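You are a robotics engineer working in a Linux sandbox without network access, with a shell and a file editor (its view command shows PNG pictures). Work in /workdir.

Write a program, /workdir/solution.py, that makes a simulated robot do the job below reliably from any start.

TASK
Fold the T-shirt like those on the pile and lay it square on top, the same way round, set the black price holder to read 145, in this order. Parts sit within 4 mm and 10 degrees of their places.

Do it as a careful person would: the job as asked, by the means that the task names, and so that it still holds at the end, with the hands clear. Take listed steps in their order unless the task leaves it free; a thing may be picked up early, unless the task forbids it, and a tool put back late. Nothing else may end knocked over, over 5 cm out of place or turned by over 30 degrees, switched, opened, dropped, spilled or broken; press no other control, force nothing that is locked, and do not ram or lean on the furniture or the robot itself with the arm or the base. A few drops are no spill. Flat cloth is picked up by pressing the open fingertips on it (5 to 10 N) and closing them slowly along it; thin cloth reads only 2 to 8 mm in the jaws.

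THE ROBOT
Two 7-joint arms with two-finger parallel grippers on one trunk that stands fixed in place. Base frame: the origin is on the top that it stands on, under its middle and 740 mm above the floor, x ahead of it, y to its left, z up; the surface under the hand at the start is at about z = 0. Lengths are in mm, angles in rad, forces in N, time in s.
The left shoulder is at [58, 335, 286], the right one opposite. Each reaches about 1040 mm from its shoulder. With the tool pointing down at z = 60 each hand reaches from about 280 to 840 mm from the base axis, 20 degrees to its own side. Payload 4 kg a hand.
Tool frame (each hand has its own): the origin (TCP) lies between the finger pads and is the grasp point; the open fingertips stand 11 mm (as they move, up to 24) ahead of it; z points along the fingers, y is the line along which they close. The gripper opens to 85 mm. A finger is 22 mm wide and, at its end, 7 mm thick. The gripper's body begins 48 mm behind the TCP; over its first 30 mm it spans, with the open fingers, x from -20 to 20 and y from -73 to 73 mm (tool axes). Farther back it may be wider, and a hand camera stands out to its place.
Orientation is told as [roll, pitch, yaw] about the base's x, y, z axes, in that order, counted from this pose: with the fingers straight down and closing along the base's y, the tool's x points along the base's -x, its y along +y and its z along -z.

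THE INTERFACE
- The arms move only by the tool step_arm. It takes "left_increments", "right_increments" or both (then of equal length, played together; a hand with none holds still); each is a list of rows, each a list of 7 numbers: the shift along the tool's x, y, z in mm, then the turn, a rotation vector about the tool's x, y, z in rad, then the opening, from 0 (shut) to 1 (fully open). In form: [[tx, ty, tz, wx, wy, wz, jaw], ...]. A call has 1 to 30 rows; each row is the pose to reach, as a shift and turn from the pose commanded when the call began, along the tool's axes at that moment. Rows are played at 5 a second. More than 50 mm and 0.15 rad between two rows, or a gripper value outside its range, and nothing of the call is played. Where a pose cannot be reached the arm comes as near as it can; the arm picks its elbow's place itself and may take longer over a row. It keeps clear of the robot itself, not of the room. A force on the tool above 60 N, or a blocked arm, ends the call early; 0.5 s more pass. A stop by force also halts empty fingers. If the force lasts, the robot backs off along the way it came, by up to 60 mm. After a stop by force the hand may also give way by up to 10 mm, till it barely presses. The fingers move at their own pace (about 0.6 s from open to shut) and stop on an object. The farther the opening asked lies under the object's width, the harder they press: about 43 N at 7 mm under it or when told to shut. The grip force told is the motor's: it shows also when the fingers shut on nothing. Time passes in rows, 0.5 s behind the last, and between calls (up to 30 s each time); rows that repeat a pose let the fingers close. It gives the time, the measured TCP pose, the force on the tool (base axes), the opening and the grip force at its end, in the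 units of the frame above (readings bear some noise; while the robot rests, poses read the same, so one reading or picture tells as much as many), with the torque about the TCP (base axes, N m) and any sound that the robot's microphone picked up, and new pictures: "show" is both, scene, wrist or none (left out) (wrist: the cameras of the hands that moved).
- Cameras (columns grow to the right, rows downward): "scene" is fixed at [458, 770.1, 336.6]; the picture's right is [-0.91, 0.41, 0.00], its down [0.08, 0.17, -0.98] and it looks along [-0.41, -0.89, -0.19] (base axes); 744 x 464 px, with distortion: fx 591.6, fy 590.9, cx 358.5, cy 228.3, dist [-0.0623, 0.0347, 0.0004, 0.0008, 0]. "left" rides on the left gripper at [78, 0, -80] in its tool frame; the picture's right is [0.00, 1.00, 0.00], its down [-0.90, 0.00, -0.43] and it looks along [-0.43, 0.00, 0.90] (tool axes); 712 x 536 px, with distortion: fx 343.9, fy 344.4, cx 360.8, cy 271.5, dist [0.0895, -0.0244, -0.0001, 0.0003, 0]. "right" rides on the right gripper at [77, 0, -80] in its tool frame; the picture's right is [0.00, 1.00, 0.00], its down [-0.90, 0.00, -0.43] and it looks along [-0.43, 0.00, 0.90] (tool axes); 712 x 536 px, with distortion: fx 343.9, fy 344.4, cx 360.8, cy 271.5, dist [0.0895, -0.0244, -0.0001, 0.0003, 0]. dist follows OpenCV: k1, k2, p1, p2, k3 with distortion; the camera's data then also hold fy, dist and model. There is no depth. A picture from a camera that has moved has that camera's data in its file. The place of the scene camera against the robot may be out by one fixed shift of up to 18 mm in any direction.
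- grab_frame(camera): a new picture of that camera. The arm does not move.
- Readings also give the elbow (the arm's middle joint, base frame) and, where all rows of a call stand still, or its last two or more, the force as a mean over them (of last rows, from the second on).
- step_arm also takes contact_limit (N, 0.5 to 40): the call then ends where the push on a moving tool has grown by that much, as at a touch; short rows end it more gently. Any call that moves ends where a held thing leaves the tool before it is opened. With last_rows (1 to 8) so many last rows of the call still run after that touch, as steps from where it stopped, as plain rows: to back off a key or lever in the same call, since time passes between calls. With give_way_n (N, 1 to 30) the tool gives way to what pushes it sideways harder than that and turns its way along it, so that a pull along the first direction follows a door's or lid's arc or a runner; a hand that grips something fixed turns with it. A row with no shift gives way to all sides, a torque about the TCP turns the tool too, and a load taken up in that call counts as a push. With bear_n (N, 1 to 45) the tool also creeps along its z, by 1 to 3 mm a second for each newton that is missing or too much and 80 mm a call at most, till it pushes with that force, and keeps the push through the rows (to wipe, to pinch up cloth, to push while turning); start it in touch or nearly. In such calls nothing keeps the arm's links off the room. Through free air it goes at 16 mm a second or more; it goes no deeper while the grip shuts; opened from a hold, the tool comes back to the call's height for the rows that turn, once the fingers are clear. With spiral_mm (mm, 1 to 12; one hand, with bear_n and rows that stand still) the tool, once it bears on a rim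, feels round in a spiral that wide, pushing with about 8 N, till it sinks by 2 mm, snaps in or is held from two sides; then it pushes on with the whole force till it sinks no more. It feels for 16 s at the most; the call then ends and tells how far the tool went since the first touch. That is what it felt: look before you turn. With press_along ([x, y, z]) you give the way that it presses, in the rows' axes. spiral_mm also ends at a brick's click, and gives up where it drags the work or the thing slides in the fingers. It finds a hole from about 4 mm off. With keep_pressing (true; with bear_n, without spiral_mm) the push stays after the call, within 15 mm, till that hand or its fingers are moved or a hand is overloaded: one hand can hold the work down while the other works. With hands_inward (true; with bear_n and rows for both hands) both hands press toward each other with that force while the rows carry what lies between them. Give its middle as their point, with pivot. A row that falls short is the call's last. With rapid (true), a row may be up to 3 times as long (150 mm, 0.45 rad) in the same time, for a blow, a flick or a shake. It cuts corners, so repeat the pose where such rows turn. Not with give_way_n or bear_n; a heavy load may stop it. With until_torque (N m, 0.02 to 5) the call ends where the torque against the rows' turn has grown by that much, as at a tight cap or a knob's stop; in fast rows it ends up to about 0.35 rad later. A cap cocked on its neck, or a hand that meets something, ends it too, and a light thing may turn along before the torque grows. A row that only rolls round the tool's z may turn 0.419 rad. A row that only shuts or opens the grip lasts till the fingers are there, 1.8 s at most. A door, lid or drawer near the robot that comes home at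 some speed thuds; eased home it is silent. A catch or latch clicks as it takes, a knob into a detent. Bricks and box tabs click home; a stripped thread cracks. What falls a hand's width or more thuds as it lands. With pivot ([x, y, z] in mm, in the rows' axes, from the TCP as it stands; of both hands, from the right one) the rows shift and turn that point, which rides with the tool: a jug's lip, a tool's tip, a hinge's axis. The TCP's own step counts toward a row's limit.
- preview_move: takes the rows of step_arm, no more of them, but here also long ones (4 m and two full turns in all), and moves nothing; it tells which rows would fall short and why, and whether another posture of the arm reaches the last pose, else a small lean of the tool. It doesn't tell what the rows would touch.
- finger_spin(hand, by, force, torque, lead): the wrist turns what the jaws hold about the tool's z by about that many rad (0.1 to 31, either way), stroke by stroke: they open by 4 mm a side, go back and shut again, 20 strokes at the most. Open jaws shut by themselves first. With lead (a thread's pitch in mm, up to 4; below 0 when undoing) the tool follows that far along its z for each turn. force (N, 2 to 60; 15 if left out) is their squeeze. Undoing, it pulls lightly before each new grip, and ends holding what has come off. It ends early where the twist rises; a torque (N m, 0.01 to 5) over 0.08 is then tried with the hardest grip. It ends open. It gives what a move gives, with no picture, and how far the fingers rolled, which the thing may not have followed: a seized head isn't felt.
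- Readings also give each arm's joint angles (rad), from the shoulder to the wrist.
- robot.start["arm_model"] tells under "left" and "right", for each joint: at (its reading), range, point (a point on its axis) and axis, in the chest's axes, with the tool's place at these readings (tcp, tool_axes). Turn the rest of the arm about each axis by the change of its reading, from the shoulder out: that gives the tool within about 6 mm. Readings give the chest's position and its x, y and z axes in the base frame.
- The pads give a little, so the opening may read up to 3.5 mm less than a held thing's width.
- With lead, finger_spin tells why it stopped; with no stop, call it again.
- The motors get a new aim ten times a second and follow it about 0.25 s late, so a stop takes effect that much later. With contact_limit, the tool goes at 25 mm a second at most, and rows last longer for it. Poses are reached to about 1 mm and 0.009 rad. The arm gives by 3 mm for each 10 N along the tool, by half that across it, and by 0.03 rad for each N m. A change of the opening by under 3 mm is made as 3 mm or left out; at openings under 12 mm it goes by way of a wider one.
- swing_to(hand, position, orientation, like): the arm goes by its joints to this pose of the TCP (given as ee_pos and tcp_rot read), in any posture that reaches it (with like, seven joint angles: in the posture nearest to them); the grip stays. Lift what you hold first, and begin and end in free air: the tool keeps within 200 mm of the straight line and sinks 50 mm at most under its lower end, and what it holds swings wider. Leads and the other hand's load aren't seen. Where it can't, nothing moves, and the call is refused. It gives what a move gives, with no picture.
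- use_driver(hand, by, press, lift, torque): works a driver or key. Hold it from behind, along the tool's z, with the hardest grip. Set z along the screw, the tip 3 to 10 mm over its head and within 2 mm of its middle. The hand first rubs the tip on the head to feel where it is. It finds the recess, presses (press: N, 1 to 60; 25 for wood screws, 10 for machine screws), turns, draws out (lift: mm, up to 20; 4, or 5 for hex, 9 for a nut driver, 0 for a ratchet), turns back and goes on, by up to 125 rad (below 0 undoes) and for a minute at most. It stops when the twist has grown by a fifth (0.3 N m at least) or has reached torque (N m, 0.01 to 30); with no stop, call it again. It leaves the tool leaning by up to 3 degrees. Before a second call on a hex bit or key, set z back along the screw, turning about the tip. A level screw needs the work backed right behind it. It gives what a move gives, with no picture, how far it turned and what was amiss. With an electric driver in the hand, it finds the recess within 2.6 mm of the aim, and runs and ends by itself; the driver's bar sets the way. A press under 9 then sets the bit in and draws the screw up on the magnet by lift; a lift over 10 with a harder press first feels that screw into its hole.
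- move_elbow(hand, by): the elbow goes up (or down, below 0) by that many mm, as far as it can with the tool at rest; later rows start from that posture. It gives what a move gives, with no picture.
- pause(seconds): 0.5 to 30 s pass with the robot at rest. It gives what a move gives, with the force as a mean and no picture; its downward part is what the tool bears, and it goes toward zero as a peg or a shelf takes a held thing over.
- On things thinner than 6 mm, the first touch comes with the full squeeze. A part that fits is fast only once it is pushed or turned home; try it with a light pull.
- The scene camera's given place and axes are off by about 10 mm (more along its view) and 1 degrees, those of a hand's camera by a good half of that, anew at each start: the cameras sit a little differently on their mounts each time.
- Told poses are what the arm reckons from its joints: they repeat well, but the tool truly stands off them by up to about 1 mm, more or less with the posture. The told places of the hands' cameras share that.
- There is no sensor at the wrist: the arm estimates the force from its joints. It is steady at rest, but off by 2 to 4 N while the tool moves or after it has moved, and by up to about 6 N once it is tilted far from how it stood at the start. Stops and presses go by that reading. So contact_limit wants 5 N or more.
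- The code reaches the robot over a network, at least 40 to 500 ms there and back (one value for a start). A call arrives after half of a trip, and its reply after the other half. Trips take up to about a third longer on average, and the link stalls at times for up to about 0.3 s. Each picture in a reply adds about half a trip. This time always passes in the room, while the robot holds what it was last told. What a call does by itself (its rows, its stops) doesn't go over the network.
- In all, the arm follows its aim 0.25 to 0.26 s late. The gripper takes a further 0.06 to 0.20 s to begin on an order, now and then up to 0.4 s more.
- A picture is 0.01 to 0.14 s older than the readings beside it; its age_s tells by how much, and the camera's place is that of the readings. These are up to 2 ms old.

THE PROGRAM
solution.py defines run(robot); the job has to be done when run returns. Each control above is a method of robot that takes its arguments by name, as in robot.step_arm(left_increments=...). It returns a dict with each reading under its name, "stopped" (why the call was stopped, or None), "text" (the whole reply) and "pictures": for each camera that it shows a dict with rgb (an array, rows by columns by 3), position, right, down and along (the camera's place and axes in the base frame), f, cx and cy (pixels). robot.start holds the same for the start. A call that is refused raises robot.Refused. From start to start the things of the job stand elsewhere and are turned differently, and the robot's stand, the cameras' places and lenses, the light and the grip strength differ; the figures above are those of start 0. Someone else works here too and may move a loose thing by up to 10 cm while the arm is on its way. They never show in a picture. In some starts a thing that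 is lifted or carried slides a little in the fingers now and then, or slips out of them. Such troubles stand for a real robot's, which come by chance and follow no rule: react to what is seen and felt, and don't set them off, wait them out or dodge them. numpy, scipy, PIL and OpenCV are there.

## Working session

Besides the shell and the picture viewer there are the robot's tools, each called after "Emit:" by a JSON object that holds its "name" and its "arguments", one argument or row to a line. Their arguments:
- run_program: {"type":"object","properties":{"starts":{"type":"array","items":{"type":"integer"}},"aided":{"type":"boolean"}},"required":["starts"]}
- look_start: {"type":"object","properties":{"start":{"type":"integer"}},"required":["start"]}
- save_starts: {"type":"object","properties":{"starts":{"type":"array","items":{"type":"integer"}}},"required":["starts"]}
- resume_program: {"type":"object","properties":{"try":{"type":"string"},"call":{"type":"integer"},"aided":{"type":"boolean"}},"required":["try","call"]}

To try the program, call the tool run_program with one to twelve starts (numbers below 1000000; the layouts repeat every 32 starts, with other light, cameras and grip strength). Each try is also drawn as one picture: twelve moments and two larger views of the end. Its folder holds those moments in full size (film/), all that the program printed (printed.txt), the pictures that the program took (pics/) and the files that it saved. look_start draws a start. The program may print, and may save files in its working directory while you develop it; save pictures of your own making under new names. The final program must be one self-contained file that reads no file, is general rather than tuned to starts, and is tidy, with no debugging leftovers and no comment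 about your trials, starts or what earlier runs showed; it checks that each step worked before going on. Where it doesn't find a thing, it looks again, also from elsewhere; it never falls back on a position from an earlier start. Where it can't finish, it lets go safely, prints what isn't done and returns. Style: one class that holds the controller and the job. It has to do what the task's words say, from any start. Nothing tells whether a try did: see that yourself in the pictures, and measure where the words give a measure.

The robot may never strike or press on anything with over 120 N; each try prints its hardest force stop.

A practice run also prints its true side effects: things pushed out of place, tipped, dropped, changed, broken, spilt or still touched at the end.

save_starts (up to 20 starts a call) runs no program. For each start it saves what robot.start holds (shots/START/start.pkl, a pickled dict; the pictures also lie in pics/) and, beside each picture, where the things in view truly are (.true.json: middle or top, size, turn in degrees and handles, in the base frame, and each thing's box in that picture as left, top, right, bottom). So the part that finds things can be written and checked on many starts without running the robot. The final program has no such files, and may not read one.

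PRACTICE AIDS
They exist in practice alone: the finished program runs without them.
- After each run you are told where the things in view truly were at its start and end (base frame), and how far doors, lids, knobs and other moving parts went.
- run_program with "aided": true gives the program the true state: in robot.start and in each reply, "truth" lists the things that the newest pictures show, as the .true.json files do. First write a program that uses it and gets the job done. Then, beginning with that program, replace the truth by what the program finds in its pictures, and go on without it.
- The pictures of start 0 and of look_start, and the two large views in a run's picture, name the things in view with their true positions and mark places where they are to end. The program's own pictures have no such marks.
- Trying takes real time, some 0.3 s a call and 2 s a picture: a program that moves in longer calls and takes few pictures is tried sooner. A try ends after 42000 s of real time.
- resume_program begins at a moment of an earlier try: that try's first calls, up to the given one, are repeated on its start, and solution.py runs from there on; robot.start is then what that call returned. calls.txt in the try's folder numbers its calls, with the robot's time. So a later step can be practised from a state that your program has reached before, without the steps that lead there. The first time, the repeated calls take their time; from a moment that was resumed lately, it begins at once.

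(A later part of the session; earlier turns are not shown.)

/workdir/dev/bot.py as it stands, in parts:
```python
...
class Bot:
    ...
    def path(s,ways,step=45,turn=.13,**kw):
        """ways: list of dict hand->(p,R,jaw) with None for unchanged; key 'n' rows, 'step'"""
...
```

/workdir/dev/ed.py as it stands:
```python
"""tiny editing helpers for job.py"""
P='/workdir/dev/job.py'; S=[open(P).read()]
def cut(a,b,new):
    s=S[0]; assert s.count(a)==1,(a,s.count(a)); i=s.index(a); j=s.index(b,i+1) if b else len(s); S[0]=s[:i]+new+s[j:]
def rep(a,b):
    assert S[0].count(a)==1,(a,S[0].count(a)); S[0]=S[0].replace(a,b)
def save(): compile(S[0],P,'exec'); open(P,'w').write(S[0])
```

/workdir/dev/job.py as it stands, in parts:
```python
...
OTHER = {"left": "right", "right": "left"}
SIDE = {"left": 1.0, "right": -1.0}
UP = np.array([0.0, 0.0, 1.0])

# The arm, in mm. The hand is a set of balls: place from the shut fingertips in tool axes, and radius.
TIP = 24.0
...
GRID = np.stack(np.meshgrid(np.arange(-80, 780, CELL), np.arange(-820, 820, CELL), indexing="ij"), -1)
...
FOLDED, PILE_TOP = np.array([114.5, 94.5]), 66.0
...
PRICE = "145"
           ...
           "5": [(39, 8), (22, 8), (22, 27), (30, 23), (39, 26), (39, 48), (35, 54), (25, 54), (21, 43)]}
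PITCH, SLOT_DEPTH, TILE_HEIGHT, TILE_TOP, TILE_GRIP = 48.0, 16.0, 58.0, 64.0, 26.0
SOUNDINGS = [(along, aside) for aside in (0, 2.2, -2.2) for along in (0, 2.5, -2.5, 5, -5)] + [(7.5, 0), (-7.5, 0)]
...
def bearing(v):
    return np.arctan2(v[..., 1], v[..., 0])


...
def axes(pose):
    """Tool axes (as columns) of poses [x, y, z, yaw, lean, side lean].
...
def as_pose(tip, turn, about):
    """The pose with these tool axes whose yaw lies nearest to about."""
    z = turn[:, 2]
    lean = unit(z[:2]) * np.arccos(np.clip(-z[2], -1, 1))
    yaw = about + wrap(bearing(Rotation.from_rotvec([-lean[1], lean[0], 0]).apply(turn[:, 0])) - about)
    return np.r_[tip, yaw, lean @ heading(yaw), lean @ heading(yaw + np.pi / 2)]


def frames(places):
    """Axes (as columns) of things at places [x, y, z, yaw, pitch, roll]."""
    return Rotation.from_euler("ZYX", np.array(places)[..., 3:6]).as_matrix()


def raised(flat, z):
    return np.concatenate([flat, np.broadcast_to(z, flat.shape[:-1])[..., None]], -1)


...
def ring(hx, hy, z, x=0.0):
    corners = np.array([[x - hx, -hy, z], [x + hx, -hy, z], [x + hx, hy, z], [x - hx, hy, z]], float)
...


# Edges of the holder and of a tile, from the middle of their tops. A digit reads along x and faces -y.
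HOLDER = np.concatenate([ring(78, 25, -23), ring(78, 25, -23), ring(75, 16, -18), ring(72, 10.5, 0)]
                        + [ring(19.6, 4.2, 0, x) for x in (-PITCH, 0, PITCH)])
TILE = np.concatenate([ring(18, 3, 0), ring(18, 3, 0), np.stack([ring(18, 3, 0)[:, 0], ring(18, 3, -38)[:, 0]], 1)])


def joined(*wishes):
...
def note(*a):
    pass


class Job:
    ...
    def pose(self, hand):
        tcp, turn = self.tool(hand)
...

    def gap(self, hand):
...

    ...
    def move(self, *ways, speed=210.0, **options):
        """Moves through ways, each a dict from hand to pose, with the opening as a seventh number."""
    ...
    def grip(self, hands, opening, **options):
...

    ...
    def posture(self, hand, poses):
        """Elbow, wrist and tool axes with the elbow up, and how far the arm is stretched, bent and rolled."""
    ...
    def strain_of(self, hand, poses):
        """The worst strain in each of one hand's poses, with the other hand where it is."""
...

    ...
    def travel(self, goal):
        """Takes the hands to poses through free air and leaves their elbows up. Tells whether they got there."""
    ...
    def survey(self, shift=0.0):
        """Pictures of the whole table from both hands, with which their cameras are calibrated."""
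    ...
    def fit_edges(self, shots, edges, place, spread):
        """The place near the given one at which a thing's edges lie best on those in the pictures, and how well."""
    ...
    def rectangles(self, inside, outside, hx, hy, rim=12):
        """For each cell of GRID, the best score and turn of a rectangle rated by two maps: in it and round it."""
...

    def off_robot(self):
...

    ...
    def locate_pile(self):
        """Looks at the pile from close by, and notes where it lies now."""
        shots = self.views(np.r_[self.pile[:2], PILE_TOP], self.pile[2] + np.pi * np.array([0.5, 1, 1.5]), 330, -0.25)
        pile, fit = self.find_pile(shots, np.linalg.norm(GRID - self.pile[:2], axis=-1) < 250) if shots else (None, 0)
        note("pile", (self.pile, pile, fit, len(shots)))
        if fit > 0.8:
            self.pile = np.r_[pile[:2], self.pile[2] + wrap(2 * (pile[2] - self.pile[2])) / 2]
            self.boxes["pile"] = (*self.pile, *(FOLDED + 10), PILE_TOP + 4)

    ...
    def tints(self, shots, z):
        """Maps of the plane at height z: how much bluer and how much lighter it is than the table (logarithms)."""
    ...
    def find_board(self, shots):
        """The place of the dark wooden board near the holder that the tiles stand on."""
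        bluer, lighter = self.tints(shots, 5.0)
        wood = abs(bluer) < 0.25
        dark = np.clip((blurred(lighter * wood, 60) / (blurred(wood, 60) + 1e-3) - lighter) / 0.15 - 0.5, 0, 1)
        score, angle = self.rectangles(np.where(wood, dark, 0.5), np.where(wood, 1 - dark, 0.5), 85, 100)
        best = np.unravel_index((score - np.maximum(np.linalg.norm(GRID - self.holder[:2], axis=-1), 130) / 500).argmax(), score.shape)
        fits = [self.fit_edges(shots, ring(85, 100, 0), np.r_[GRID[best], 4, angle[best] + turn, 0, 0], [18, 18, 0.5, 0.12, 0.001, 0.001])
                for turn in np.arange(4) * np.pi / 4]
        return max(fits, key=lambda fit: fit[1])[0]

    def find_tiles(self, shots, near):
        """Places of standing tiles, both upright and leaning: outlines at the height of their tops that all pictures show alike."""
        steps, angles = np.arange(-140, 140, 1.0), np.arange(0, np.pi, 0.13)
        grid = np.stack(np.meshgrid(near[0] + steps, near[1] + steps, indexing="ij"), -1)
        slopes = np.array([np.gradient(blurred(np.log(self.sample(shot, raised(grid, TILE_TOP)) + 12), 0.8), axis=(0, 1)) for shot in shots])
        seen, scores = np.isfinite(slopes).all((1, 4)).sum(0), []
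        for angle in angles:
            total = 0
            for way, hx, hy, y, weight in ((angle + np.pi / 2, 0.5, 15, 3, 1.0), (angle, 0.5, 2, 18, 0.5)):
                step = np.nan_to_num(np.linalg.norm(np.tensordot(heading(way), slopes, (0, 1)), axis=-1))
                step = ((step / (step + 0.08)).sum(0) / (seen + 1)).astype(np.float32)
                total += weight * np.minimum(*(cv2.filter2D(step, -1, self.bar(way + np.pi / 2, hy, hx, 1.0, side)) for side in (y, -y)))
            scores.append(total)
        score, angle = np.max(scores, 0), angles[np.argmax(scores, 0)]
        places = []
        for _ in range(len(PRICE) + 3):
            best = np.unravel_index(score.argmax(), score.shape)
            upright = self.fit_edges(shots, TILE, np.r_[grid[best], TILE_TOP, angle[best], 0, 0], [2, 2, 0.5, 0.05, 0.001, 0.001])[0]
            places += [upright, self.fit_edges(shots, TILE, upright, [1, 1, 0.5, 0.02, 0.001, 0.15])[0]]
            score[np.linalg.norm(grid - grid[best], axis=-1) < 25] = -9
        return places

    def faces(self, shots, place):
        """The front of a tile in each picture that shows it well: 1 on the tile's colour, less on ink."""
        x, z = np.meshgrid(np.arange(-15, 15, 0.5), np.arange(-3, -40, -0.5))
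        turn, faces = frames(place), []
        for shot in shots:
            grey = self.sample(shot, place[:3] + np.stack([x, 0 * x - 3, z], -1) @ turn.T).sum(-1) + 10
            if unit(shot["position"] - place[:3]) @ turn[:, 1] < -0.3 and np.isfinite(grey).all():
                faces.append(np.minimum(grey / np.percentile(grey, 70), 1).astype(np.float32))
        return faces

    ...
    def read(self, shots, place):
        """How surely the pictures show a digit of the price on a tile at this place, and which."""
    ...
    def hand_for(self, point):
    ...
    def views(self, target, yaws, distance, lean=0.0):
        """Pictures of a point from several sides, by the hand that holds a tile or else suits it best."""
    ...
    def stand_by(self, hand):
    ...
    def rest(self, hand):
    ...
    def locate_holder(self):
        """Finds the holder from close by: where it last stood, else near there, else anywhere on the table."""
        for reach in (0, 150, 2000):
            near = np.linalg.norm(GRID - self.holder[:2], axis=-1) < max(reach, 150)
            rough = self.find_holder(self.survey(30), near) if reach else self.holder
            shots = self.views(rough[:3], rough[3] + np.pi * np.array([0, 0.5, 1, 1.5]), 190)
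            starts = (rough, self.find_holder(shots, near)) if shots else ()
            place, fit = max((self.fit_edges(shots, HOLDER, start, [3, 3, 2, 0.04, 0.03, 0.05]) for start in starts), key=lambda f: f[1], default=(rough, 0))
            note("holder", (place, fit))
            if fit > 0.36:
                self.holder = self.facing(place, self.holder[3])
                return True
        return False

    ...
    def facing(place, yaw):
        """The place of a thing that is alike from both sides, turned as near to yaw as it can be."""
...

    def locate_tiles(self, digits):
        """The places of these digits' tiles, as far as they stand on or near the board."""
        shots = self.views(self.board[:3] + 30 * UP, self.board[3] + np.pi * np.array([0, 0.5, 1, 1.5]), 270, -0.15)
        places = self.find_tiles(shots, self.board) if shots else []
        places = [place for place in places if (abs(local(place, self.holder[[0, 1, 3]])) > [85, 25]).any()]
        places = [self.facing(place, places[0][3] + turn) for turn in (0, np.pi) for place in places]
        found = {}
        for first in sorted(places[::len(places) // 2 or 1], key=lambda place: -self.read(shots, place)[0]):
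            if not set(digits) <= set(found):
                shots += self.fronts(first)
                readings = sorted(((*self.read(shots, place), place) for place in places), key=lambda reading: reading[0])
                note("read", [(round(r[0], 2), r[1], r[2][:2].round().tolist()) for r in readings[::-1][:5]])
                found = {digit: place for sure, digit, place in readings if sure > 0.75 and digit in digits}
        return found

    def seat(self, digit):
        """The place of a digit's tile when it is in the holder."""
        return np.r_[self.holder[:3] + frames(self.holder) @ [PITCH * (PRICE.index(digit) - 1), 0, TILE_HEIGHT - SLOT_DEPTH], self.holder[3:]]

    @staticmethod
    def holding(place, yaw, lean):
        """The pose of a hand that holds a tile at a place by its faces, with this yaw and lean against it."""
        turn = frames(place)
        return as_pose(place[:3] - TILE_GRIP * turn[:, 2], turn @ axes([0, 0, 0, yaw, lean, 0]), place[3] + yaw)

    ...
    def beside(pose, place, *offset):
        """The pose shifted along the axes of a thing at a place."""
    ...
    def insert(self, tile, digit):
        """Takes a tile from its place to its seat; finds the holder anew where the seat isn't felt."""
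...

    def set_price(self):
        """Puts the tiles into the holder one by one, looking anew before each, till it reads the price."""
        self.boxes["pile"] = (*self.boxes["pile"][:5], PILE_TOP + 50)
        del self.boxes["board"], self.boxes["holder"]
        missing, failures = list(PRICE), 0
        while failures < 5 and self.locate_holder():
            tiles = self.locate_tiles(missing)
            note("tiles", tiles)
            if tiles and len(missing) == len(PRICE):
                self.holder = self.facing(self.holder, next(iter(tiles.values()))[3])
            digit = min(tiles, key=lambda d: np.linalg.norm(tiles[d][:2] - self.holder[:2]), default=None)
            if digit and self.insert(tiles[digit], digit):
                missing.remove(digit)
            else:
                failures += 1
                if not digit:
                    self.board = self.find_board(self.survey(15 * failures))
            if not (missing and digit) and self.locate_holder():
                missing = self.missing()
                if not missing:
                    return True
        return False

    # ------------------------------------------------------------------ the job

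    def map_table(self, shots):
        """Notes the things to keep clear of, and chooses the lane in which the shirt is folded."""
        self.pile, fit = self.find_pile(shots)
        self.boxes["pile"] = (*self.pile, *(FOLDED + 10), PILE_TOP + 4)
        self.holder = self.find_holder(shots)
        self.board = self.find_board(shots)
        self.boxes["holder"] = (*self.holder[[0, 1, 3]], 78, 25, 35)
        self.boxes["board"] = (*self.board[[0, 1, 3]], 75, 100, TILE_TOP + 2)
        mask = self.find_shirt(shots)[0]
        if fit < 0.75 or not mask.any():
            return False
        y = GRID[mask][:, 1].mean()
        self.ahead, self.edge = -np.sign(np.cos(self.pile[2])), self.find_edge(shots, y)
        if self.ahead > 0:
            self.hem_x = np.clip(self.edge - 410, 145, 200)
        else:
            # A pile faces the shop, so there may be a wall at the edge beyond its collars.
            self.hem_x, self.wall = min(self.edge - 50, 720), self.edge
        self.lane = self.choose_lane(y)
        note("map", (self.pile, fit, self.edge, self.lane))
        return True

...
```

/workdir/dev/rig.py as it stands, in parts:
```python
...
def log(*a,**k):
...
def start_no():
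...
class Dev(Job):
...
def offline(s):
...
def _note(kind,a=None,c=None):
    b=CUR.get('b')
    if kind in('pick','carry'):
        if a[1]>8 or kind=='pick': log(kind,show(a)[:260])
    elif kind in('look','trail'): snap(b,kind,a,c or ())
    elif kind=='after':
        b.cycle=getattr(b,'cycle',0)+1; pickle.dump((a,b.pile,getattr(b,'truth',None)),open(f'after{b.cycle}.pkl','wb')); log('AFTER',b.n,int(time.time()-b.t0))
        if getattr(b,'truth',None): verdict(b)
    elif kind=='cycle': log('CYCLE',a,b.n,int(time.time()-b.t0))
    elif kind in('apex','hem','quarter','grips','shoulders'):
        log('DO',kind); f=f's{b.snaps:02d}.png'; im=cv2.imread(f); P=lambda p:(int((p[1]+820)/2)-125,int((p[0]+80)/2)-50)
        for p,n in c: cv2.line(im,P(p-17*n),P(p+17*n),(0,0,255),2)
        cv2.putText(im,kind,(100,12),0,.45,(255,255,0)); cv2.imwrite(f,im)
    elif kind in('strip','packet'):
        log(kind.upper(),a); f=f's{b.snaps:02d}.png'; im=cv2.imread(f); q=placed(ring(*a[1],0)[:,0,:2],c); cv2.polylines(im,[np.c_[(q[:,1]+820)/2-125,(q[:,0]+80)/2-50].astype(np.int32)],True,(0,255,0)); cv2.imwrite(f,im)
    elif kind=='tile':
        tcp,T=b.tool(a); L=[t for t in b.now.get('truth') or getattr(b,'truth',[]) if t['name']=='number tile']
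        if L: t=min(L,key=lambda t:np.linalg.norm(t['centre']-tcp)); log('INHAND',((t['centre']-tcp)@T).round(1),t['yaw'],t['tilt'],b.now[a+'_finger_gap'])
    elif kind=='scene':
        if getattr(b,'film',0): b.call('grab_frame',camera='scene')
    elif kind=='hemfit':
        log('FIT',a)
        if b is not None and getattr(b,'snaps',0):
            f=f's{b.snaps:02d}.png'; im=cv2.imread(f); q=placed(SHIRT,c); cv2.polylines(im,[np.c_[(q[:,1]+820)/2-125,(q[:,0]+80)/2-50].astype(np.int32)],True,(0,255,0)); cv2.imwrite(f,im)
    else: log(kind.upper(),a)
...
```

View /workdir/view/a.jpg

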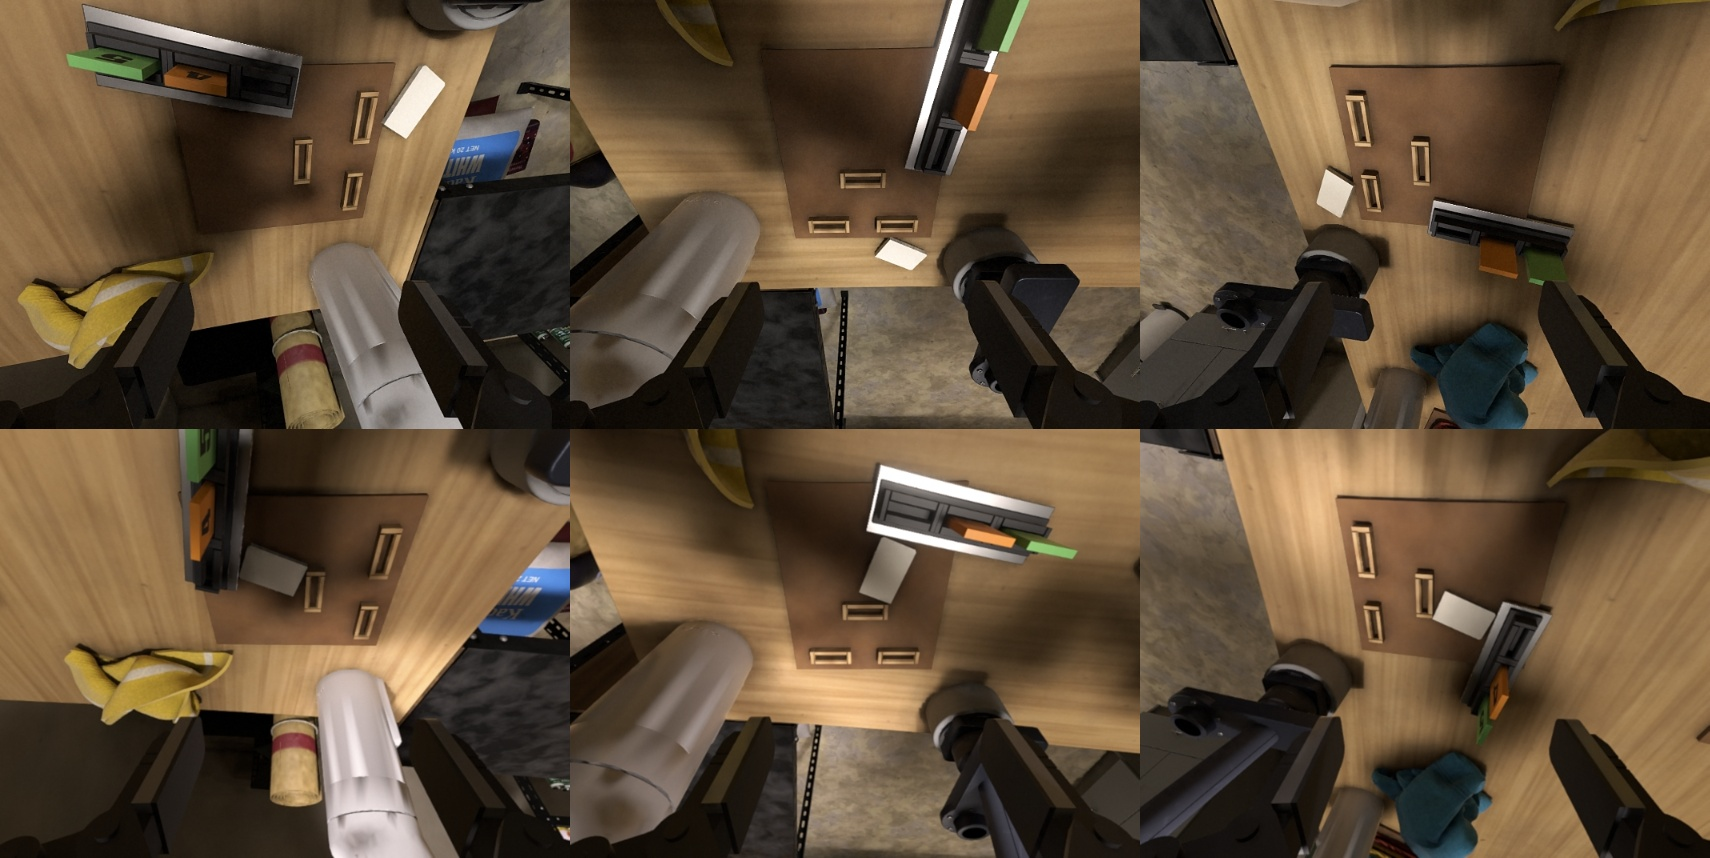

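```bash
cd /workdir/dev && cp job.py job_c9.py && cat > /tmp/e1.py <<'EOF'
import sys; sys.path.insert(0,'/workdir/dev')
from ed import *
rep('''PITCH, SLOT_DEPTH, TILE_HEIGHT, TILE_TOP, TILE_GRIP = 48.0, 16.0, 58.0, 64.0, 26.0''','''PITCH, SLOT_DEPTH, BOARD_TOP, TILE_HEIGHT, TILE_GRIP = 48.0, 16.0, 6.0, 58.0, 26.0''')
rep('''# Edges of the holder and of a tile, from the middle of their tops. A digit reads along x and faces -y.''',
'''# Edges of the holder, a standing tile and a lying one, from the middle of their tops. A digit reads along x and faces -y.''')
rep('''ring(18, 3, -38)[:, 0]], 1)])
''','''ring(18, 3, -38)[:, 0]], 1)])
LYING = np.concatenate([ring(29, 18, 0), ring(29, 18, 0), ring(29, 18, -6)])
''')
rep('''ring(85, 100, 0), np.r_[GRID[best], 4, angle''','''ring(85, 100, -2), np.r_[GRID[best], BOARD_TOP, angle''')
rep('''        steps, angles = np.arange(-140, 140, 1.0), np.arange(0, np.pi, 0.13)''','''        steps, angles, top = np.arange(-140, 140, 1.0), np.arange(0, np.pi, 0.13), near[2] + TILE_HEIGHT''')
rep('raised(grid, TILE_TOP)','raised(grid, top)')
rep('np.r_[grid[best], TILE_TOP, angle','np.r_[grid[best], top, angle')
rep('75, 100, TILE_TOP + 2)','75, 100, BOARD_TOP + TILE_HEIGHT + 2)')
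rep('''    def locate_tiles(self, digits):
        """The places of these digits' tiles, as far as they stand on or near the board."""
        shots = self.views(self.board[:3] + 30 * UP, self.board[3] + np.pi * np.array([0, 0.5, 1, 1.5]), 270, -0.15)
        places = self.find_tiles(shots, self.board) if shots else []
''','''    def locate_tiles(self, digits, near):
        """The places of these digits' tiles, as far as they stand upright near a place."""
        shots = self.views(near[:3] + 30 * UP, near[3] + ALL_ROUND, 270, -0.15)
        places = self.find_tiles(shots, near) if shots else []
''')
rep('''rough[3] + np.pi * np.array([0, 0.5, 1, 1.5]), 190)''','''rough[3] + ALL_ROUND, 190)''')
rep('''UP = np.array([0.0, 0.0, 1.0])
''','''UP = np.array([0.0, 0.0, 1.0])
ALL_ROUND = np.arange(4) * np.pi / 2
''')
S[0]=S[0].replace('self.pile[2] + np.pi * np.array([0.5, 1, 1.5])','self.pile[2] + ALL_ROUND[1:]')
rep('''    def faces(self, shots, place):''','''    def find_fallen(self, shots):
        """Rough places of lying tiles, the likeliest first: patches of their size that are unlike wood in colour."""
        unlike = np.clip(abs(self.tints(shots, 12.0)[0]) / 0.2 - 0.5, 0, 1)
        score, angle = self.rectangles(unlike * self.off_robot(), 1 - unlike, 29, 18, 6)
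        score -= np.maximum(np.linalg.norm(GRID - (self.holder[:2] + self.board[:2]) / 2, axis=-1), 170) / 300
        places = []
        for _ in range(3):
            best = np.unravel_index(score.argmax(), score.shape)
            places.append(np.r_[GRID[best], 12, angle[best], 0, 0])
            score[np.linalg.norm(GRID - GRID[best], axis=-1) < 35] = -9
        return places

    def faces(self, shots, place):''')
rep('''    def seat(self, digit):''','''    def locate_fallen(self, shots):
        """The place of a lying tile, seen from close by, or None."""
        for rough in self.find_fallen(shots):
            close = self.views(rough[:3], rough[3] + ALL_ROUND, 190)
            fits = [self.fit_edges(close, LYING, rough + [0, 0, 0, 0, pitch, 0], [4, 4, 4, 0.1, 0.15, 0.15]) for pitch in (0, -0.3, 0.3) if close]
            place, fit = max(fits, key=lambda f: f[1], default=(rough, 0))
            note("fallen", (rough, place, fit), close)
            if fit > 0.45:
                return place
        return None

    def seat(self, digit):''')
cut('''    def set_price(self):''','''    # ------------------------------------------------------------------ the job''','''    def shift_tile(self, hand, start, end):
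        """Takes a tile by its long edges with the hand at one pose, and sets it down with the hand at another."""
        lift = np.r_[UP, 0, 0, 0]
        self.travel({hand: np.r_[start + 80 * lift, 0.58]})
        self.move({hand: start + 25 * lift})
        if not self.move({hand: start - 6 * lift}, speed=20, contact_limit=5):
            self.move({hand: self.pose(hand) + 3 * lift})
        self.grip([hand], 0.3)
        note("edge", (self.pose(hand) - start, self.gap(hand)))
        if abs(self.gap(hand) - 35) < 3:
            self.move({hand: start + 110 * lift}, speed=80)
            self.travel({hand: end + 110 * lift})
            self.move({hand: end + 25 * lift})
            self.move({hand: end - 15 * lift}, speed=15, contact_limit=5)
        held = abs(self.gap(hand) - 35) < 3
        note("set", (self.pose(hand) - end, self.gap(hand)))
        self.grip([hand], 0.58)
        self.move({hand: self.pose(hand) + 80 * lift}, speed=80)
        return held

    def stand_up(self, tile, digits):
        """Takes a fallen tile to the empty lane and turns it end over end till it stands upright. Gives its place."""
        def easiest(hand, poses):
            poses = np.array(poses)
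            return poses[np.argmin(self.strain_of(hand, poses).reshape(len(poses), -1).max(1) + abs(self.posture(hand, poses)[5]).reshape(len(poses), -1).max(1))]

        spot = np.array([400, self.lane, 0.0])
        hand, fetcher = self.hand_for(spot), self.hand_for(tile)
        yaws = bearing(spot - self.shoulder[hand]) + np.pi * np.arange(-2.5, 3)
        rolls = easiest(hand, [[np.r_[spot + 20 * UP, yaw, lean, 0] for lean in (0.96, 0.96 - np.pi / 2)] for yaw in yaws[2:4]])
        self.stand_by(OTHER[fetcher])
        start = easiest(fetcher, [self.holding(tile, yaw, 0, 7) for yaw in np.pi * np.arange(-2, 3)])
        if not self.shift_tile(fetcher, start, easiest(fetcher, [np.r_[spot, yaw, 0, 0] for yaw in yaws])):
            return {}
        self.stand_by(OTHER[hand])
        for lying in (True, False, True, False):
            poses = rolls.copy()
            poses[:, 2] = (3, TILE_HEIGHT / 2) if lying else (TILE_HEIGHT / 2, 3)
            poses[:, :3] += axes(poses) @ [9 if lying else -8, 0, 4]
            if not self.shift_tile(hand, *poses):
                break
            tiles = lying and self.locate_tiles(digits, np.r_[spot, yaws[0]])
            if tiles:
                return tiles
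        return {}

    def set_price(self):
        """Puts the tiles into the holder one by one, looking anew before each, till it reads the price."""
        self.boxes["pile"] = (*self.boxes["pile"][:5], PILE_TOP + 50)
        del self.boxes["board"], self.boxes["holder"]
        missing, failures = list(PRICE), 0
        while failures < 7 and self.locate_holder():
            tiles = missing and self.locate_tiles(missing, self.board)
            if not tiles:
                missing = self.missing()
                if not missing:
                    return True
                shots = self.survey(8 * failures)
                self.board = self.find_board(shots)
                tiles = self.locate_tiles(missing, self.board)
                fallen = None if tiles else self.locate_fallen(shots)
                tiles = tiles if fallen is None else self.stand_up(fallen, missing)
            note("tiles", tiles)
            if tiles and len(missing) == len(PRICE):
                self.holder = self.facing(self.holder, next(iter(tiles.values()))[3])
            digit = min(tiles, key=lambda d: np.linalg.norm(tiles[d][:2] - self.holder[:2]), default=None)
            if digit and self.insert(tiles[digit], digit):
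                missing.remove(digit)
            else:
                failures += 1
        return False

''')
rep('''    def holding(place, yaw, lean):
        """The pose of a hand that holds a tile at a place by its faces, with this yaw and lean against it."""
        turn = frames(place)
        return as_pose(place[:3] - TILE_GRIP * turn[:, 2],''','''    def holding(place, yaw, lean, depth=TILE_GRIP):
        """The pose of a hand that holds a tile at a place so deep under its top, with this yaw and lean against it."""
        turn = frames(place)
        return as_pose(place[:3] - depth * turn[:, 2],''')
save()
EOF
python3 /tmp/e1.py && grep -n TILE_TOP job.py; python3 - <<'EOF'
import re
s=open('/workdir/dev/rig.py').read()
s=s.replace("    elif kind=='scene':","""    elif kind=='fallen':
        T=[t for t in getattr(b,'truth',[]) if t['name']=='number tile']; b.fal=getattr(b,'fal',0)+1
        pickle.dump((a,c,T),open(f'fallen{b.fal}.pkl','wb')); t=min(T,key=lambda t:np.linalg.norm(t['centre'][:2]-a[1][:2]),default=None)
        log('FALLEN',a[0],a[1],round(a[2],2),t and (t['centre'],t['yaw'],t['tilt']))
    elif kind=='scene':""")
open('/workdir/dev/rig.py','w').write(s)
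EOF
cat > /tmp/t.py <<'EOF'
from rig import *
b=offline(1); b.boxes={k:v for k,v in b.boxes.items() if k in('foot','pole')}
b.pose=lambda h:b.rest(h)
for lane in(-260,-200,-140):
  for x in (350,400,450):
    spot=np.array([x,lane,0.]); h=b.hand_for(spot); yaws=bearing(spot-b.shoulder[h])+np.pi*np.array([-.5,.5])
    for yaw in yaws:
        P=np.array([np.r_[spot+z*UP,yaw,l,0] for l in(.96,.3,-.61) for z in(10,130)])
        print(lane,x,h,round(yaw,2),b.strain_of(h,P).round(),b.posture(h,P)[5].round(1),b.posture(h,P)[4].round(1))
EOF
PYTHONPATH=. python3 /tmp/t.py
```

```text
Traceback (most recent call last):
  File "/tmp/t.py", line 1, in <module>
    from rig import *
  File "/workdir/dev/rig.py", line 2, in <module>
    import numpy as np, cv2, os, time, pickle, json, builtins, sys
ModuleNotFoundError: No module named 'cv2'
```

```bash
cd /workdir/dev && cp /tmp/t.py t34.py && python3 t34.py
```

```text
-260 350 right -1.33 [62. 22.  0.  0.  0.  0.] [-3.  -2.8 -2.6 -2.2 -0.3 -0.6] [1.1 1.3 0.4 0.8 0.7 1. ]
-260 350 right 1.81 [62. 22.  0.  0.  0.  0.] [3.  2.8 2.6 2.2 0.3 0.6] [1.1 1.3 0.4 0.8 0.7 1. ]
-260 400 right -1.37 [42.  6.  0.  0.  0.  0.] [-2.9 -2.7 -2.4 -2.1 -0.4 -0.7] [1.1 1.3 0.5 0.9 0.8 1.1]
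-260 400 right 1.77 [42.  6.  0.  0.  0.  0.] [2.9 2.7 2.4 2.1 0.4 0.7] [1.1 1.3 0.5 0.9 0.8 1.1]
-260 450 right -1.39 [22.  0.  0.  0.  0.  0.] [-2.8 -2.6 -2.3 -2.1 -0.5 -0.7] [1.2 1.4 0.6 0.9 0.9 1.1]
-260 450 right 1.75 [22.  0.  0.  0.  0.  0.] [2.8 2.6 2.3 2.1 0.5 0.7] [1.2 1.4 0.6 0.9 0.9 1.1]
-200 350 right -1.15 [54. 16.  0.  0.  0.  0.] [-3.  -2.8 -2.5 -2.2 -0.3 -0.6] [1.1 1.3 0.5 0.8 0.8 1. ]
-200 350 right 1.99 [54. 16.  0.  0.  0.  0.] [3.  2.8 2.5 2.2 0.3 0.6] [1.1 1.3 0.5 0.8 0.8 1. ]
-200 400 right -1.21 [36.  0.  0.  0.  0.  0.] [-2.9 -2.7 -2.4 -2.1 -0.4 -0.7] [1.2 1.3 0.5 0.9 0.8 1.1]
-200 400 right 1.94 [36.  0.  0.  0.  0.  0.] [2.9 2.7 2.4 2.1 0.4 0.7] [1.2 1.3 0.5 0.9 0.8 1.1]
-200 450 right -1.25 [16.  0.  0.  0.  0.  0.] [-2.8 -2.6 -2.2 -2.  -0.5 -0.8] [1.2 1.4 0.6 0.9 0.9 1.1]
-200 450 right 1.89 [16.  0.  0.  0.  0.  0.] [2.8 2.6 2.2 2.  0.5 0.8] [1.2 1.4 0.6 0.9 0.9 1.1]
-140 350 right -0.99 [43.  6.  0.  0.  0.  0.] [-2.9 -2.7 -2.4 -2.1 -0.4 -0.7] [1.1 1.3 0.5 0.9 0.8 1.1]
-140 350 right 2.15 [43.  6.  0.  0.  0.  0.] [2.9 2.7 2.4 2.1 0.4 0.7] [1.1 1.3 0.5 0.9 0.8 1.1]
-140 400 right -1.06 [25.  0.  0.  0.  0.  0.] [-2.8 -2.7 -2.3 -2.1 -0.5 -0.7] [1.2 1.4 0.6 0.9 0.9 1.1]
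-140 400 right 2.08 [25.  0.  0.  0.  0.  0.] [2.8 2.7 2.3 2.1 0.5 0.7] [1.2 1.4 0.6 0.9 0.9 1.1]
-140 450 right -1.12 [6. 0. 0. 0. 0. 0.] [-2.7 -2.6 -2.2 -2.  -0.6 -0.8] [1.2 1.4 0.7 1.  0.9 1.1]
-140 450 right 2.02 [6. 0. 0. 0. 0. 0.] [2.7 2.6 2.2 2.  0.6 0.8] [1.2 1.4 0.7 1.  0.9 1.1]
```

```bash
cd /workdir/dev && cat > t34.py <<'EOF'
from rig import *
b=offline(1); b.boxes={k:v for k,v in b.boxes.items() if k in('foot','pole')}
b.pose=lambda h:b.rest(h)
for lane in(-260,-140):
  for x in (400,450,490):
    spot=np.array([x,lane,0.]); h=b.hand_for(spot); O=[]
    for off in np.arange(0,3.2,.2):
        yaw=bearing(spot-b.shoulder[h])+off
        P=np.array([np.r_[spot+z*UP,yaw,l,0] for l in(.96,.3,-.61) for z in(10,130)])
        O.append((b.strain_of(h,P).max().round(),round(off,1),b.posture(h,P)[5].round(1).tolist()))
    print(lane,x,[(int(o[0]),float(o[1])) for o in O])
EOF
python3 t34.py
```

```text
-260 400 [(215, 0.0), (235, 0.2), (279, 0.4), (234, 0.6), (179, 0.8), (127, 1.0), (86, 1.2), (58, 1.4), (40, 1.6), (32, 1.8), (29, 2.0), (32, 2.2), (38, 2.4), (54, 2.6), (83, 2.8), (102, 3.0)]
-260 450 [(134, 0.0), (198, 0.2), (216, 0.4), (190, 0.6), (145, 0.8), (99, 1.0), (61, 1.2), (36, 1.4), (20, 1.6), (13, 1.8), (12, 2.0), (16, 2.2), (25, 2.4), (38, 2.6), (54, 2.8), (74, 3.0)]
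-260 490 [(95, 0.0), (159, 0.2), (178, 0.4), (158, 0.6), (119, 0.8), (76, 1.0), (41, 1.2), (18, 1.4), (4, 1.6), (0, 1.8), (0, 2.0), (2, 2.2), (12, 2.4), (35, 2.6), (54, 2.8), (70, 3.0)]
-140 400 [(140, 0.0), (208, 0.2), (223, 0.4), (195, 0.6), (150, 0.8), (103, 1.0), (65, 1.2), (39, 1.4), (23, 1.6), (16, 1.8), (15, 2.0), (19, 2.2), (27, 2.4), (39, 2.6), (55, 2.8), (74, 3.0)]
-140 450 [(97, 0.0), (160, 0.2), (180, 0.4), (160, 0.6), (120, 0.8), (77, 1.0), (42, 1.2), (18, 1.4), (5, 1.6), (0, 1.8), (0, 2.0), (3, 2.2), (13, 2.4), (33, 2.6), (52, 2.8), (70, 3.0)]
-140 490 [(88, 0.0), (137, 0.2), (152, 0.4), (134, 0.6), (97, 0.8), (56, 1.0), (23, 1.2), (1, 1.4), (0, 1.6), (0, 1.8), (0, 2.0), (2, 2.2), (35, 2.4), (69, 2.6), (105, 2.8), (111, 3.0)]
```

```bash
cd /workdir/dev && cat > /tmp/e1.py <<'EOF'
import sys; sys.path.insert(0,'/workdir/dev')
from ed import *
cut('''    def stand_up(self, tile, digits):''','''        self.stand_by(OTHER[hand])
        for lying''','''    def easiest(self, hand, tracks):
        """Of lists of poses, the one that strains and rolls the arm least."""
        return min(np.array(tracks), key=lambda poses: self.strain_of(hand, poses).max() + abs(self.posture(hand, poses)[5]).max())

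    def stand_up(self, tile, digits):
        """Takes a fallen tile to the empty lane and turns it end over end till it stands upright. Gives its place."""
        spot = np.array([470, self.lane, 0.0])
        hand, fetcher = self.hand_for(spot), self.hand_for(tile)
        ahead, halves = bearing(spot - self.shoulder[hand]), np.pi * np.arange(-2, 3)
        self.stand_by(OTHER[fetcher])
        rolls = self.easiest(hand, [[np.r_[spot, ahead + off, lean, 0] for lean in (0.96, 0.96 - np.pi / 2)] for off in (1.9, -1.9)])
        if not self.shift_tile(fetcher, *self.easiest(fetcher, [[self.holding(tile, a, 0, 7), np.r_[spot, rolls[0, 3] + b, 0, 0]]
                                                                for a, b in itertools.product(halves, halves)])):
            return {}
''')
rep('np.r_[spot, yaws[0]])','np.r_[spot, ahead])')
save()
EOF
python3 /tmp/e1.py; cat > exp.py <<'EOF'
from rig import *
class Run(Dev):
    drops=0
    def fold_shirt(s): return True
    def put_tile(s,hand,pose,seat):
        r=np.random.default_rng(start_no()); which=r.integers(3); s.drops+=1
        if s.drops-1==which:
            a,e=s.pose(hand),s.beside(pose,seat,0,0,80); u=r.choice([0,.3,.6,1.]); p=a+u*(e-a)-[0,0,20,0,0,0]
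            s.move({hand:p}); s.move({hand:np.r_[p+r.normal(size=6)*[6,6,0,.1,.05,.05],.14]},{hand:np.r_[e,.14]}); s.grip([hand],0.); log('DROPPED',u)
        return Dev.put_tile(s,hand,pose,seat)
    def set_price(s):
        r=Dev.set_price(s); log('PRICE',r,s.n,int(time.time()-s.t0)); return r
def run(robot):
    Run(robot).run()
EOF
cat > ../pl.sh <<'EOF'
#!/bin/bash
# pl.sh RUN : price lines of the logs
for d in /workdir/runs/$1_start*; do echo "== ${d##*start}"; grep -h "^DROPPED\|^FALLEN\|^EDGE\|^SET\|^PRICE\|^SEATED\|left the tool\|Not done\|^READ$2" $d/log.txt | sed 's/np.float32//g;s/np.float64//g;s/array//g;s/  */ /g' | cut -c1-170; done
EOF
chmod +x ../pl.sh; sed -i 's/\\|^READ$2/$2/' ../pl.sh
```

```text
(no output)
```

Emit:
{"name": "run_program", "arguments": {
  "starts": [256,257,258,260],
  "aided": true
}}

```text
start 256: the program ran to its end; ended at 722 s after 329 calls; force stops 0; side effects: none; picture: runs/050_start256/film.png
truly, at the start (base frame, mm): blue t-shirt middle [204.0, -200.0, 35.0], its own corners (two of the hem, then the upper outer ends) [[248.0, -207.0, 1.0], [198.0, -227.0, 2.0], [88.0, -209.0, 1.0], [244.0, -142.0, 1.0]], the middle of its top edge [175.0, -199.0, 56.0], 18% lying open; price holder middle [205.0, 76.0, 18.0], turned 169.0 degrees; number tile middle [63.0, 117.0, 35.0], turned -91.0 degrees; number tile middle [124.0, 157.0, 35.0], turned -91.0 degrees; number tile middle [64.0, 197.0, 35.0], turned -91.0 degrees; facecloth middle [346.0, 330.0, 24.0], its own corners [[325.0, 398.0, 18.0], [381.0, 343.0, 3.0], [414.0, 380.0, 9.0], [230.0, 263.0, 13.0]], 21% lying open; blue narrow plug middle [627.0, 177.0, 12.0], turned -90.0 degrees; first lead board middle [606.0, 130.0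, 3.0], turned -90.0 degrees; green narrow plug middle [627.0, 116.0, 12.0], turned -90.0 degrees; orange round plug middle [629.0, 55.0, 12.0], turned -90.0 degrees
truly, at the end (base frame, mm): blue t-shirt middle [204.0, -200.0, 35.0], its own corners (two of the hem, then the upper outer ends) [[248.0, -207.0, 1.0], [198.0, -227.0, 2.0], [88.0, -209.0, 1.0], [244.0, -142.0, 1.0]], the middle of its top edge [175.0, -199.0, 56.0], 18% lying open; price holder middle [207.0, 76.0, 18.0], turned 169.0 degrees; number tile middle [160.0, 85.0, 47.0], turned -11.0 degrees; number tile middle [208.0, 76.0, 46.0], turned -11.0 degrees; number tile middle [254.0, 67.0, 45.0], turned -11.0 degrees; folded t-shirt middle [215.0, -550.0, 58.0], turned -103.0 degrees; facecloth middle [346.0, 330.0, 24.0], its own corners [[325.0, 398.0, 18.0], [381.0, 343.0, 3.0], [414.0, 380.0, 9.0], [230.0, 263.0, 13.0]], 21% lying open; folded t-shirt middle [212.0, -549.0, 37.0], turned -103.0 degrees; folded t-shirt middle [218.0, -559.0, 16.0], turned -104.0 degrees; yellow lead middle [567.0, -501.0, 9.0]; red lead middle [567.0, -562.0, 9.0]; shirt board middle [216.0, -552.0, 3.0], turned -103.0 degrees; white lead middle [567.0, -622.0, 9.0]; yellow round plug middle [629.0, -518.0, 12.0], turned -90.0 degrees; second lead board middle [606.0, -565.0, 3.0], turned -90.0 degrees; red narrow plug middle [627.0, -579.0, 12.0], turned -90.0 degrees

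start 257: the program ran to its end; ended at 1284 s after 664 calls; force stops 0; side effects: none; picture: runs/050_start257/film.png
truly, at the start (base frame, mm): blue t-shirt middle [322.0, -200.0, 35.0], its own corners (two of the hem, then the upper outer ends) [[366.0, -207.0, 1.0], [316.0, -227.0, 2.0], [206.0, -209.0, 1.0], [362.0, -142.0, 1.0]], the middle of its top edge [292.0, -199.0, 56.0], 18% lying open; price holder middle [264.0, -479.0, 19.0], turned -119.0 degrees; number tile middle [434.0, -516.0, 35.0], turned 76.0 degrees; number tile middle [366.0, -540.0, 35.0], turned 76.0 degrees; number tile middle [414.0, -594.0, 35.0], turned 76.0 degrees; number board middle [352.0, -536.0, 8.0], turned 76.0 degrees; folded t-shirt middle [328.0, 86.0, 58.0], turned 56.0 degrees; folded t-shirt middle [331.0, 84.0, 37.0], turned 57.0 degrees; folded t-shirt middle [329.0, 89.0, 16.0], turned 56.0 degrees; shirt board middle [328.0, 88.0, 3.0], turned 56.0 degrees; facecloth middle [154.0, -730.0, 24.0], its own corners [[175.0, -798.0, 18.0], [119.0, -743.0, 3.0], [86.0, -780.0, 9.0], [270.0, -663.0, 13.0]], 21% lying open
truly, at the end (base frame, mm): blue t-shirt middle [322.0, -200.0, 35.0], its own corners (two of the hem, then the upper outer ends) [[366.0, -207.0, 1.0], [316.0, -227.0, 2.0], [206.0, -209.0, 1.0], [362.0, -142.0, 1.0]], the middle of its top edge [293.0, -199.0, 56.0], 18% lying open; price holder middle [265.0, -477.0, 18.0], turned -119.0 degrees; number tile middle [235.0, -516.0, 45.0], turned 61.0 degrees; number tile middle [258.0, -475.0, 45.0], turned 61.0 degrees; number tile middle [281.0, -433.0, 46.0], turned 61.0 degrees; number board middle [352.0, -536.0, 8.0], turned 76.0 degrees; brown duster middle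 [194.0, 347.0, 12.0], its own corners [[230.0, 287.0, 3.0], [239.0, 304.0, 5.0], [258.0, 306.0, 3.0], [242.0, 292.0, 20.0]], 30% lying open

start 258: the program ran to its end; ended at 1336 s after 695 calls; force stops 0; side effects: none; picture: runs/050_start258/film.png
truly, at the start (base frame, mm): blue t-shirt middle [296.0, -200.0, 35.0], its own corners (two of the hem, then the upper outer ends) [[252.0, -193.0, 1.0], [302.0, -173.0, 2.0], [411.0, -191.0, 1.0], [256.0, -258.0, 1.0]], the middle of its top edge [325.0, -201.0, 56.0], 18% lying open; price holder middle [296.0, -507.0, 18.0], turned -55.0 degrees; number tile middle [452.0, -518.0, 35.0], turned 91.0 degrees; number tile middle [393.0, -559.0, 35.0], turned 91.0 degrees; number tile middle [454.0, -598.0, 35.0], turned 91.0 degrees; number board middle [378.0, -559.0, 8.0], turned 91.0 degrees; folded t-shirt middle [289.0, 84.0, 58.0], turned 112.0 degrees; folded t-shirt middle [292.0, 85.0, 37.0], turned 112.0 degrees; folded t-shirt middle [283.0, 88.0, 16.0], turned 111.0 degrees; shirt board middle [287.0, 85.0, 3.0], turned 112.0 degrees
truly, at the end (base frame, mm): blue t-shirt middle [296.0, -200.0, 35.0], its own corners (two of the hem, then the upper outer ends) [[252.0, -193.0, 1.0], [302.0, -173.0, 2.0], [411.0, -191.0, 1.0], [256.0, -258.0, 1.0]], the middle of its top edge [325.0, -201.0, 56.0], 18% lying open; price holder middle [295.0, -507.0, 18.0], turned -55.0 degrees; number tile middle [379.0, -513.0, 9.0], turned 115.0 degrees; number tile middle [296.0, -504.0, 46.0], turned 125.0 degrees; number tile middle [268.0, -467.0, 45.0], turned 125.0 degrees; number board middle [379.0, -559.0, 8.0], turned 91.0 degrees; brown duster middle [194.0, 347.0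, 12.0], its own corners [[230.0, 286.0, 3.0], [239.0, 303.0, 5.0], [258.0, 306.0, 3.0], [242.0, 292.0, 20.0]], 30% lying open

start 260: the program ran to its end; ended at 511 s after 270 calls; force stops 0; side effects: none; picture: runs/050_start260/film.png
truly, at the start (base frame, mm): blue t-shirt middle [322.0, -200.0, 35.0], its own corners (two of the hem, then the upper outer ends) [[366.0, -207.0, 1.0], [316.0, -227.0, 2.0], [206.0, -210.0, 1.0], [362.0, -142.0, 1.0]], the middle of its top edge [292.0, -199.0, 56.0], 18% lying open; price holder middle [265.0, -497.0, 17.0], turned 29.0 degrees; number tile middle [448.0, -511.0, 35.0], turned 96.0 degrees; number tile middle [392.0, -557.0, 35.0], turned 96.0 degrees; number tile middle [456.0, -591.0, 35.0], turned 96.0 degrees; number board middle [377.0, -558.0, 8.0], turned 96.0 degrees; folded t-shirt middle [297.0, 65.0, 58.0], turned 77.0 degrees; folded t-shirt middle [300.0, 64.0, 37.0], turned 78.0 degrees; folded t-shirt middle [294.0, 75.0, 16.0], turned 77.0 degrees; shirt board middle [296.0, 67.0, 3.0], turned 77.0 degrees; facecloth middle [154.0, -730.0, 24.0], its own corners [[175.0, -798.0, 18.0], [119.0, -743.0, 3.0], [85.0, -780.0, 9.0], [270.0, -663.0, 13.0]], 21% lying open
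truly, at the end (base frame, mm): blue t-shirt middle [322.0, -200.0, 35.0], its own corners (two of the hem, then the upper outer ends) [[366.0, -207.0, 1.0], [316.0, -227.0, 2.0], [206.0, -210.0, 1.0], [362.0, -142.0, 1.0]], the middle of its top edge [292.0, -199.0, 56.0], 18% lying open; price holder middle [265.0, -497.0, 17.0], turned 28.0 degrees; number tile middle [221.0, -520.0, 43.0], turned 28.0 degrees; number tile middle [263.0, -497.0, 45.0], turned 28.0 degrees; number tile middle [306.0, -474.0, 47.0], turned 29.0 degrees; number board middle [377.0, -558.0, 8.0], turned 95.0 degrees; brown duster middle [194.0, 347.0, 12.0], its own corners [[230.0, 286.0, 3.0], [239.0, 303.0, 5.0], [258.0, 306.0, 3.0], [242.0, 292.0, 20.0]], 30% lying open
```

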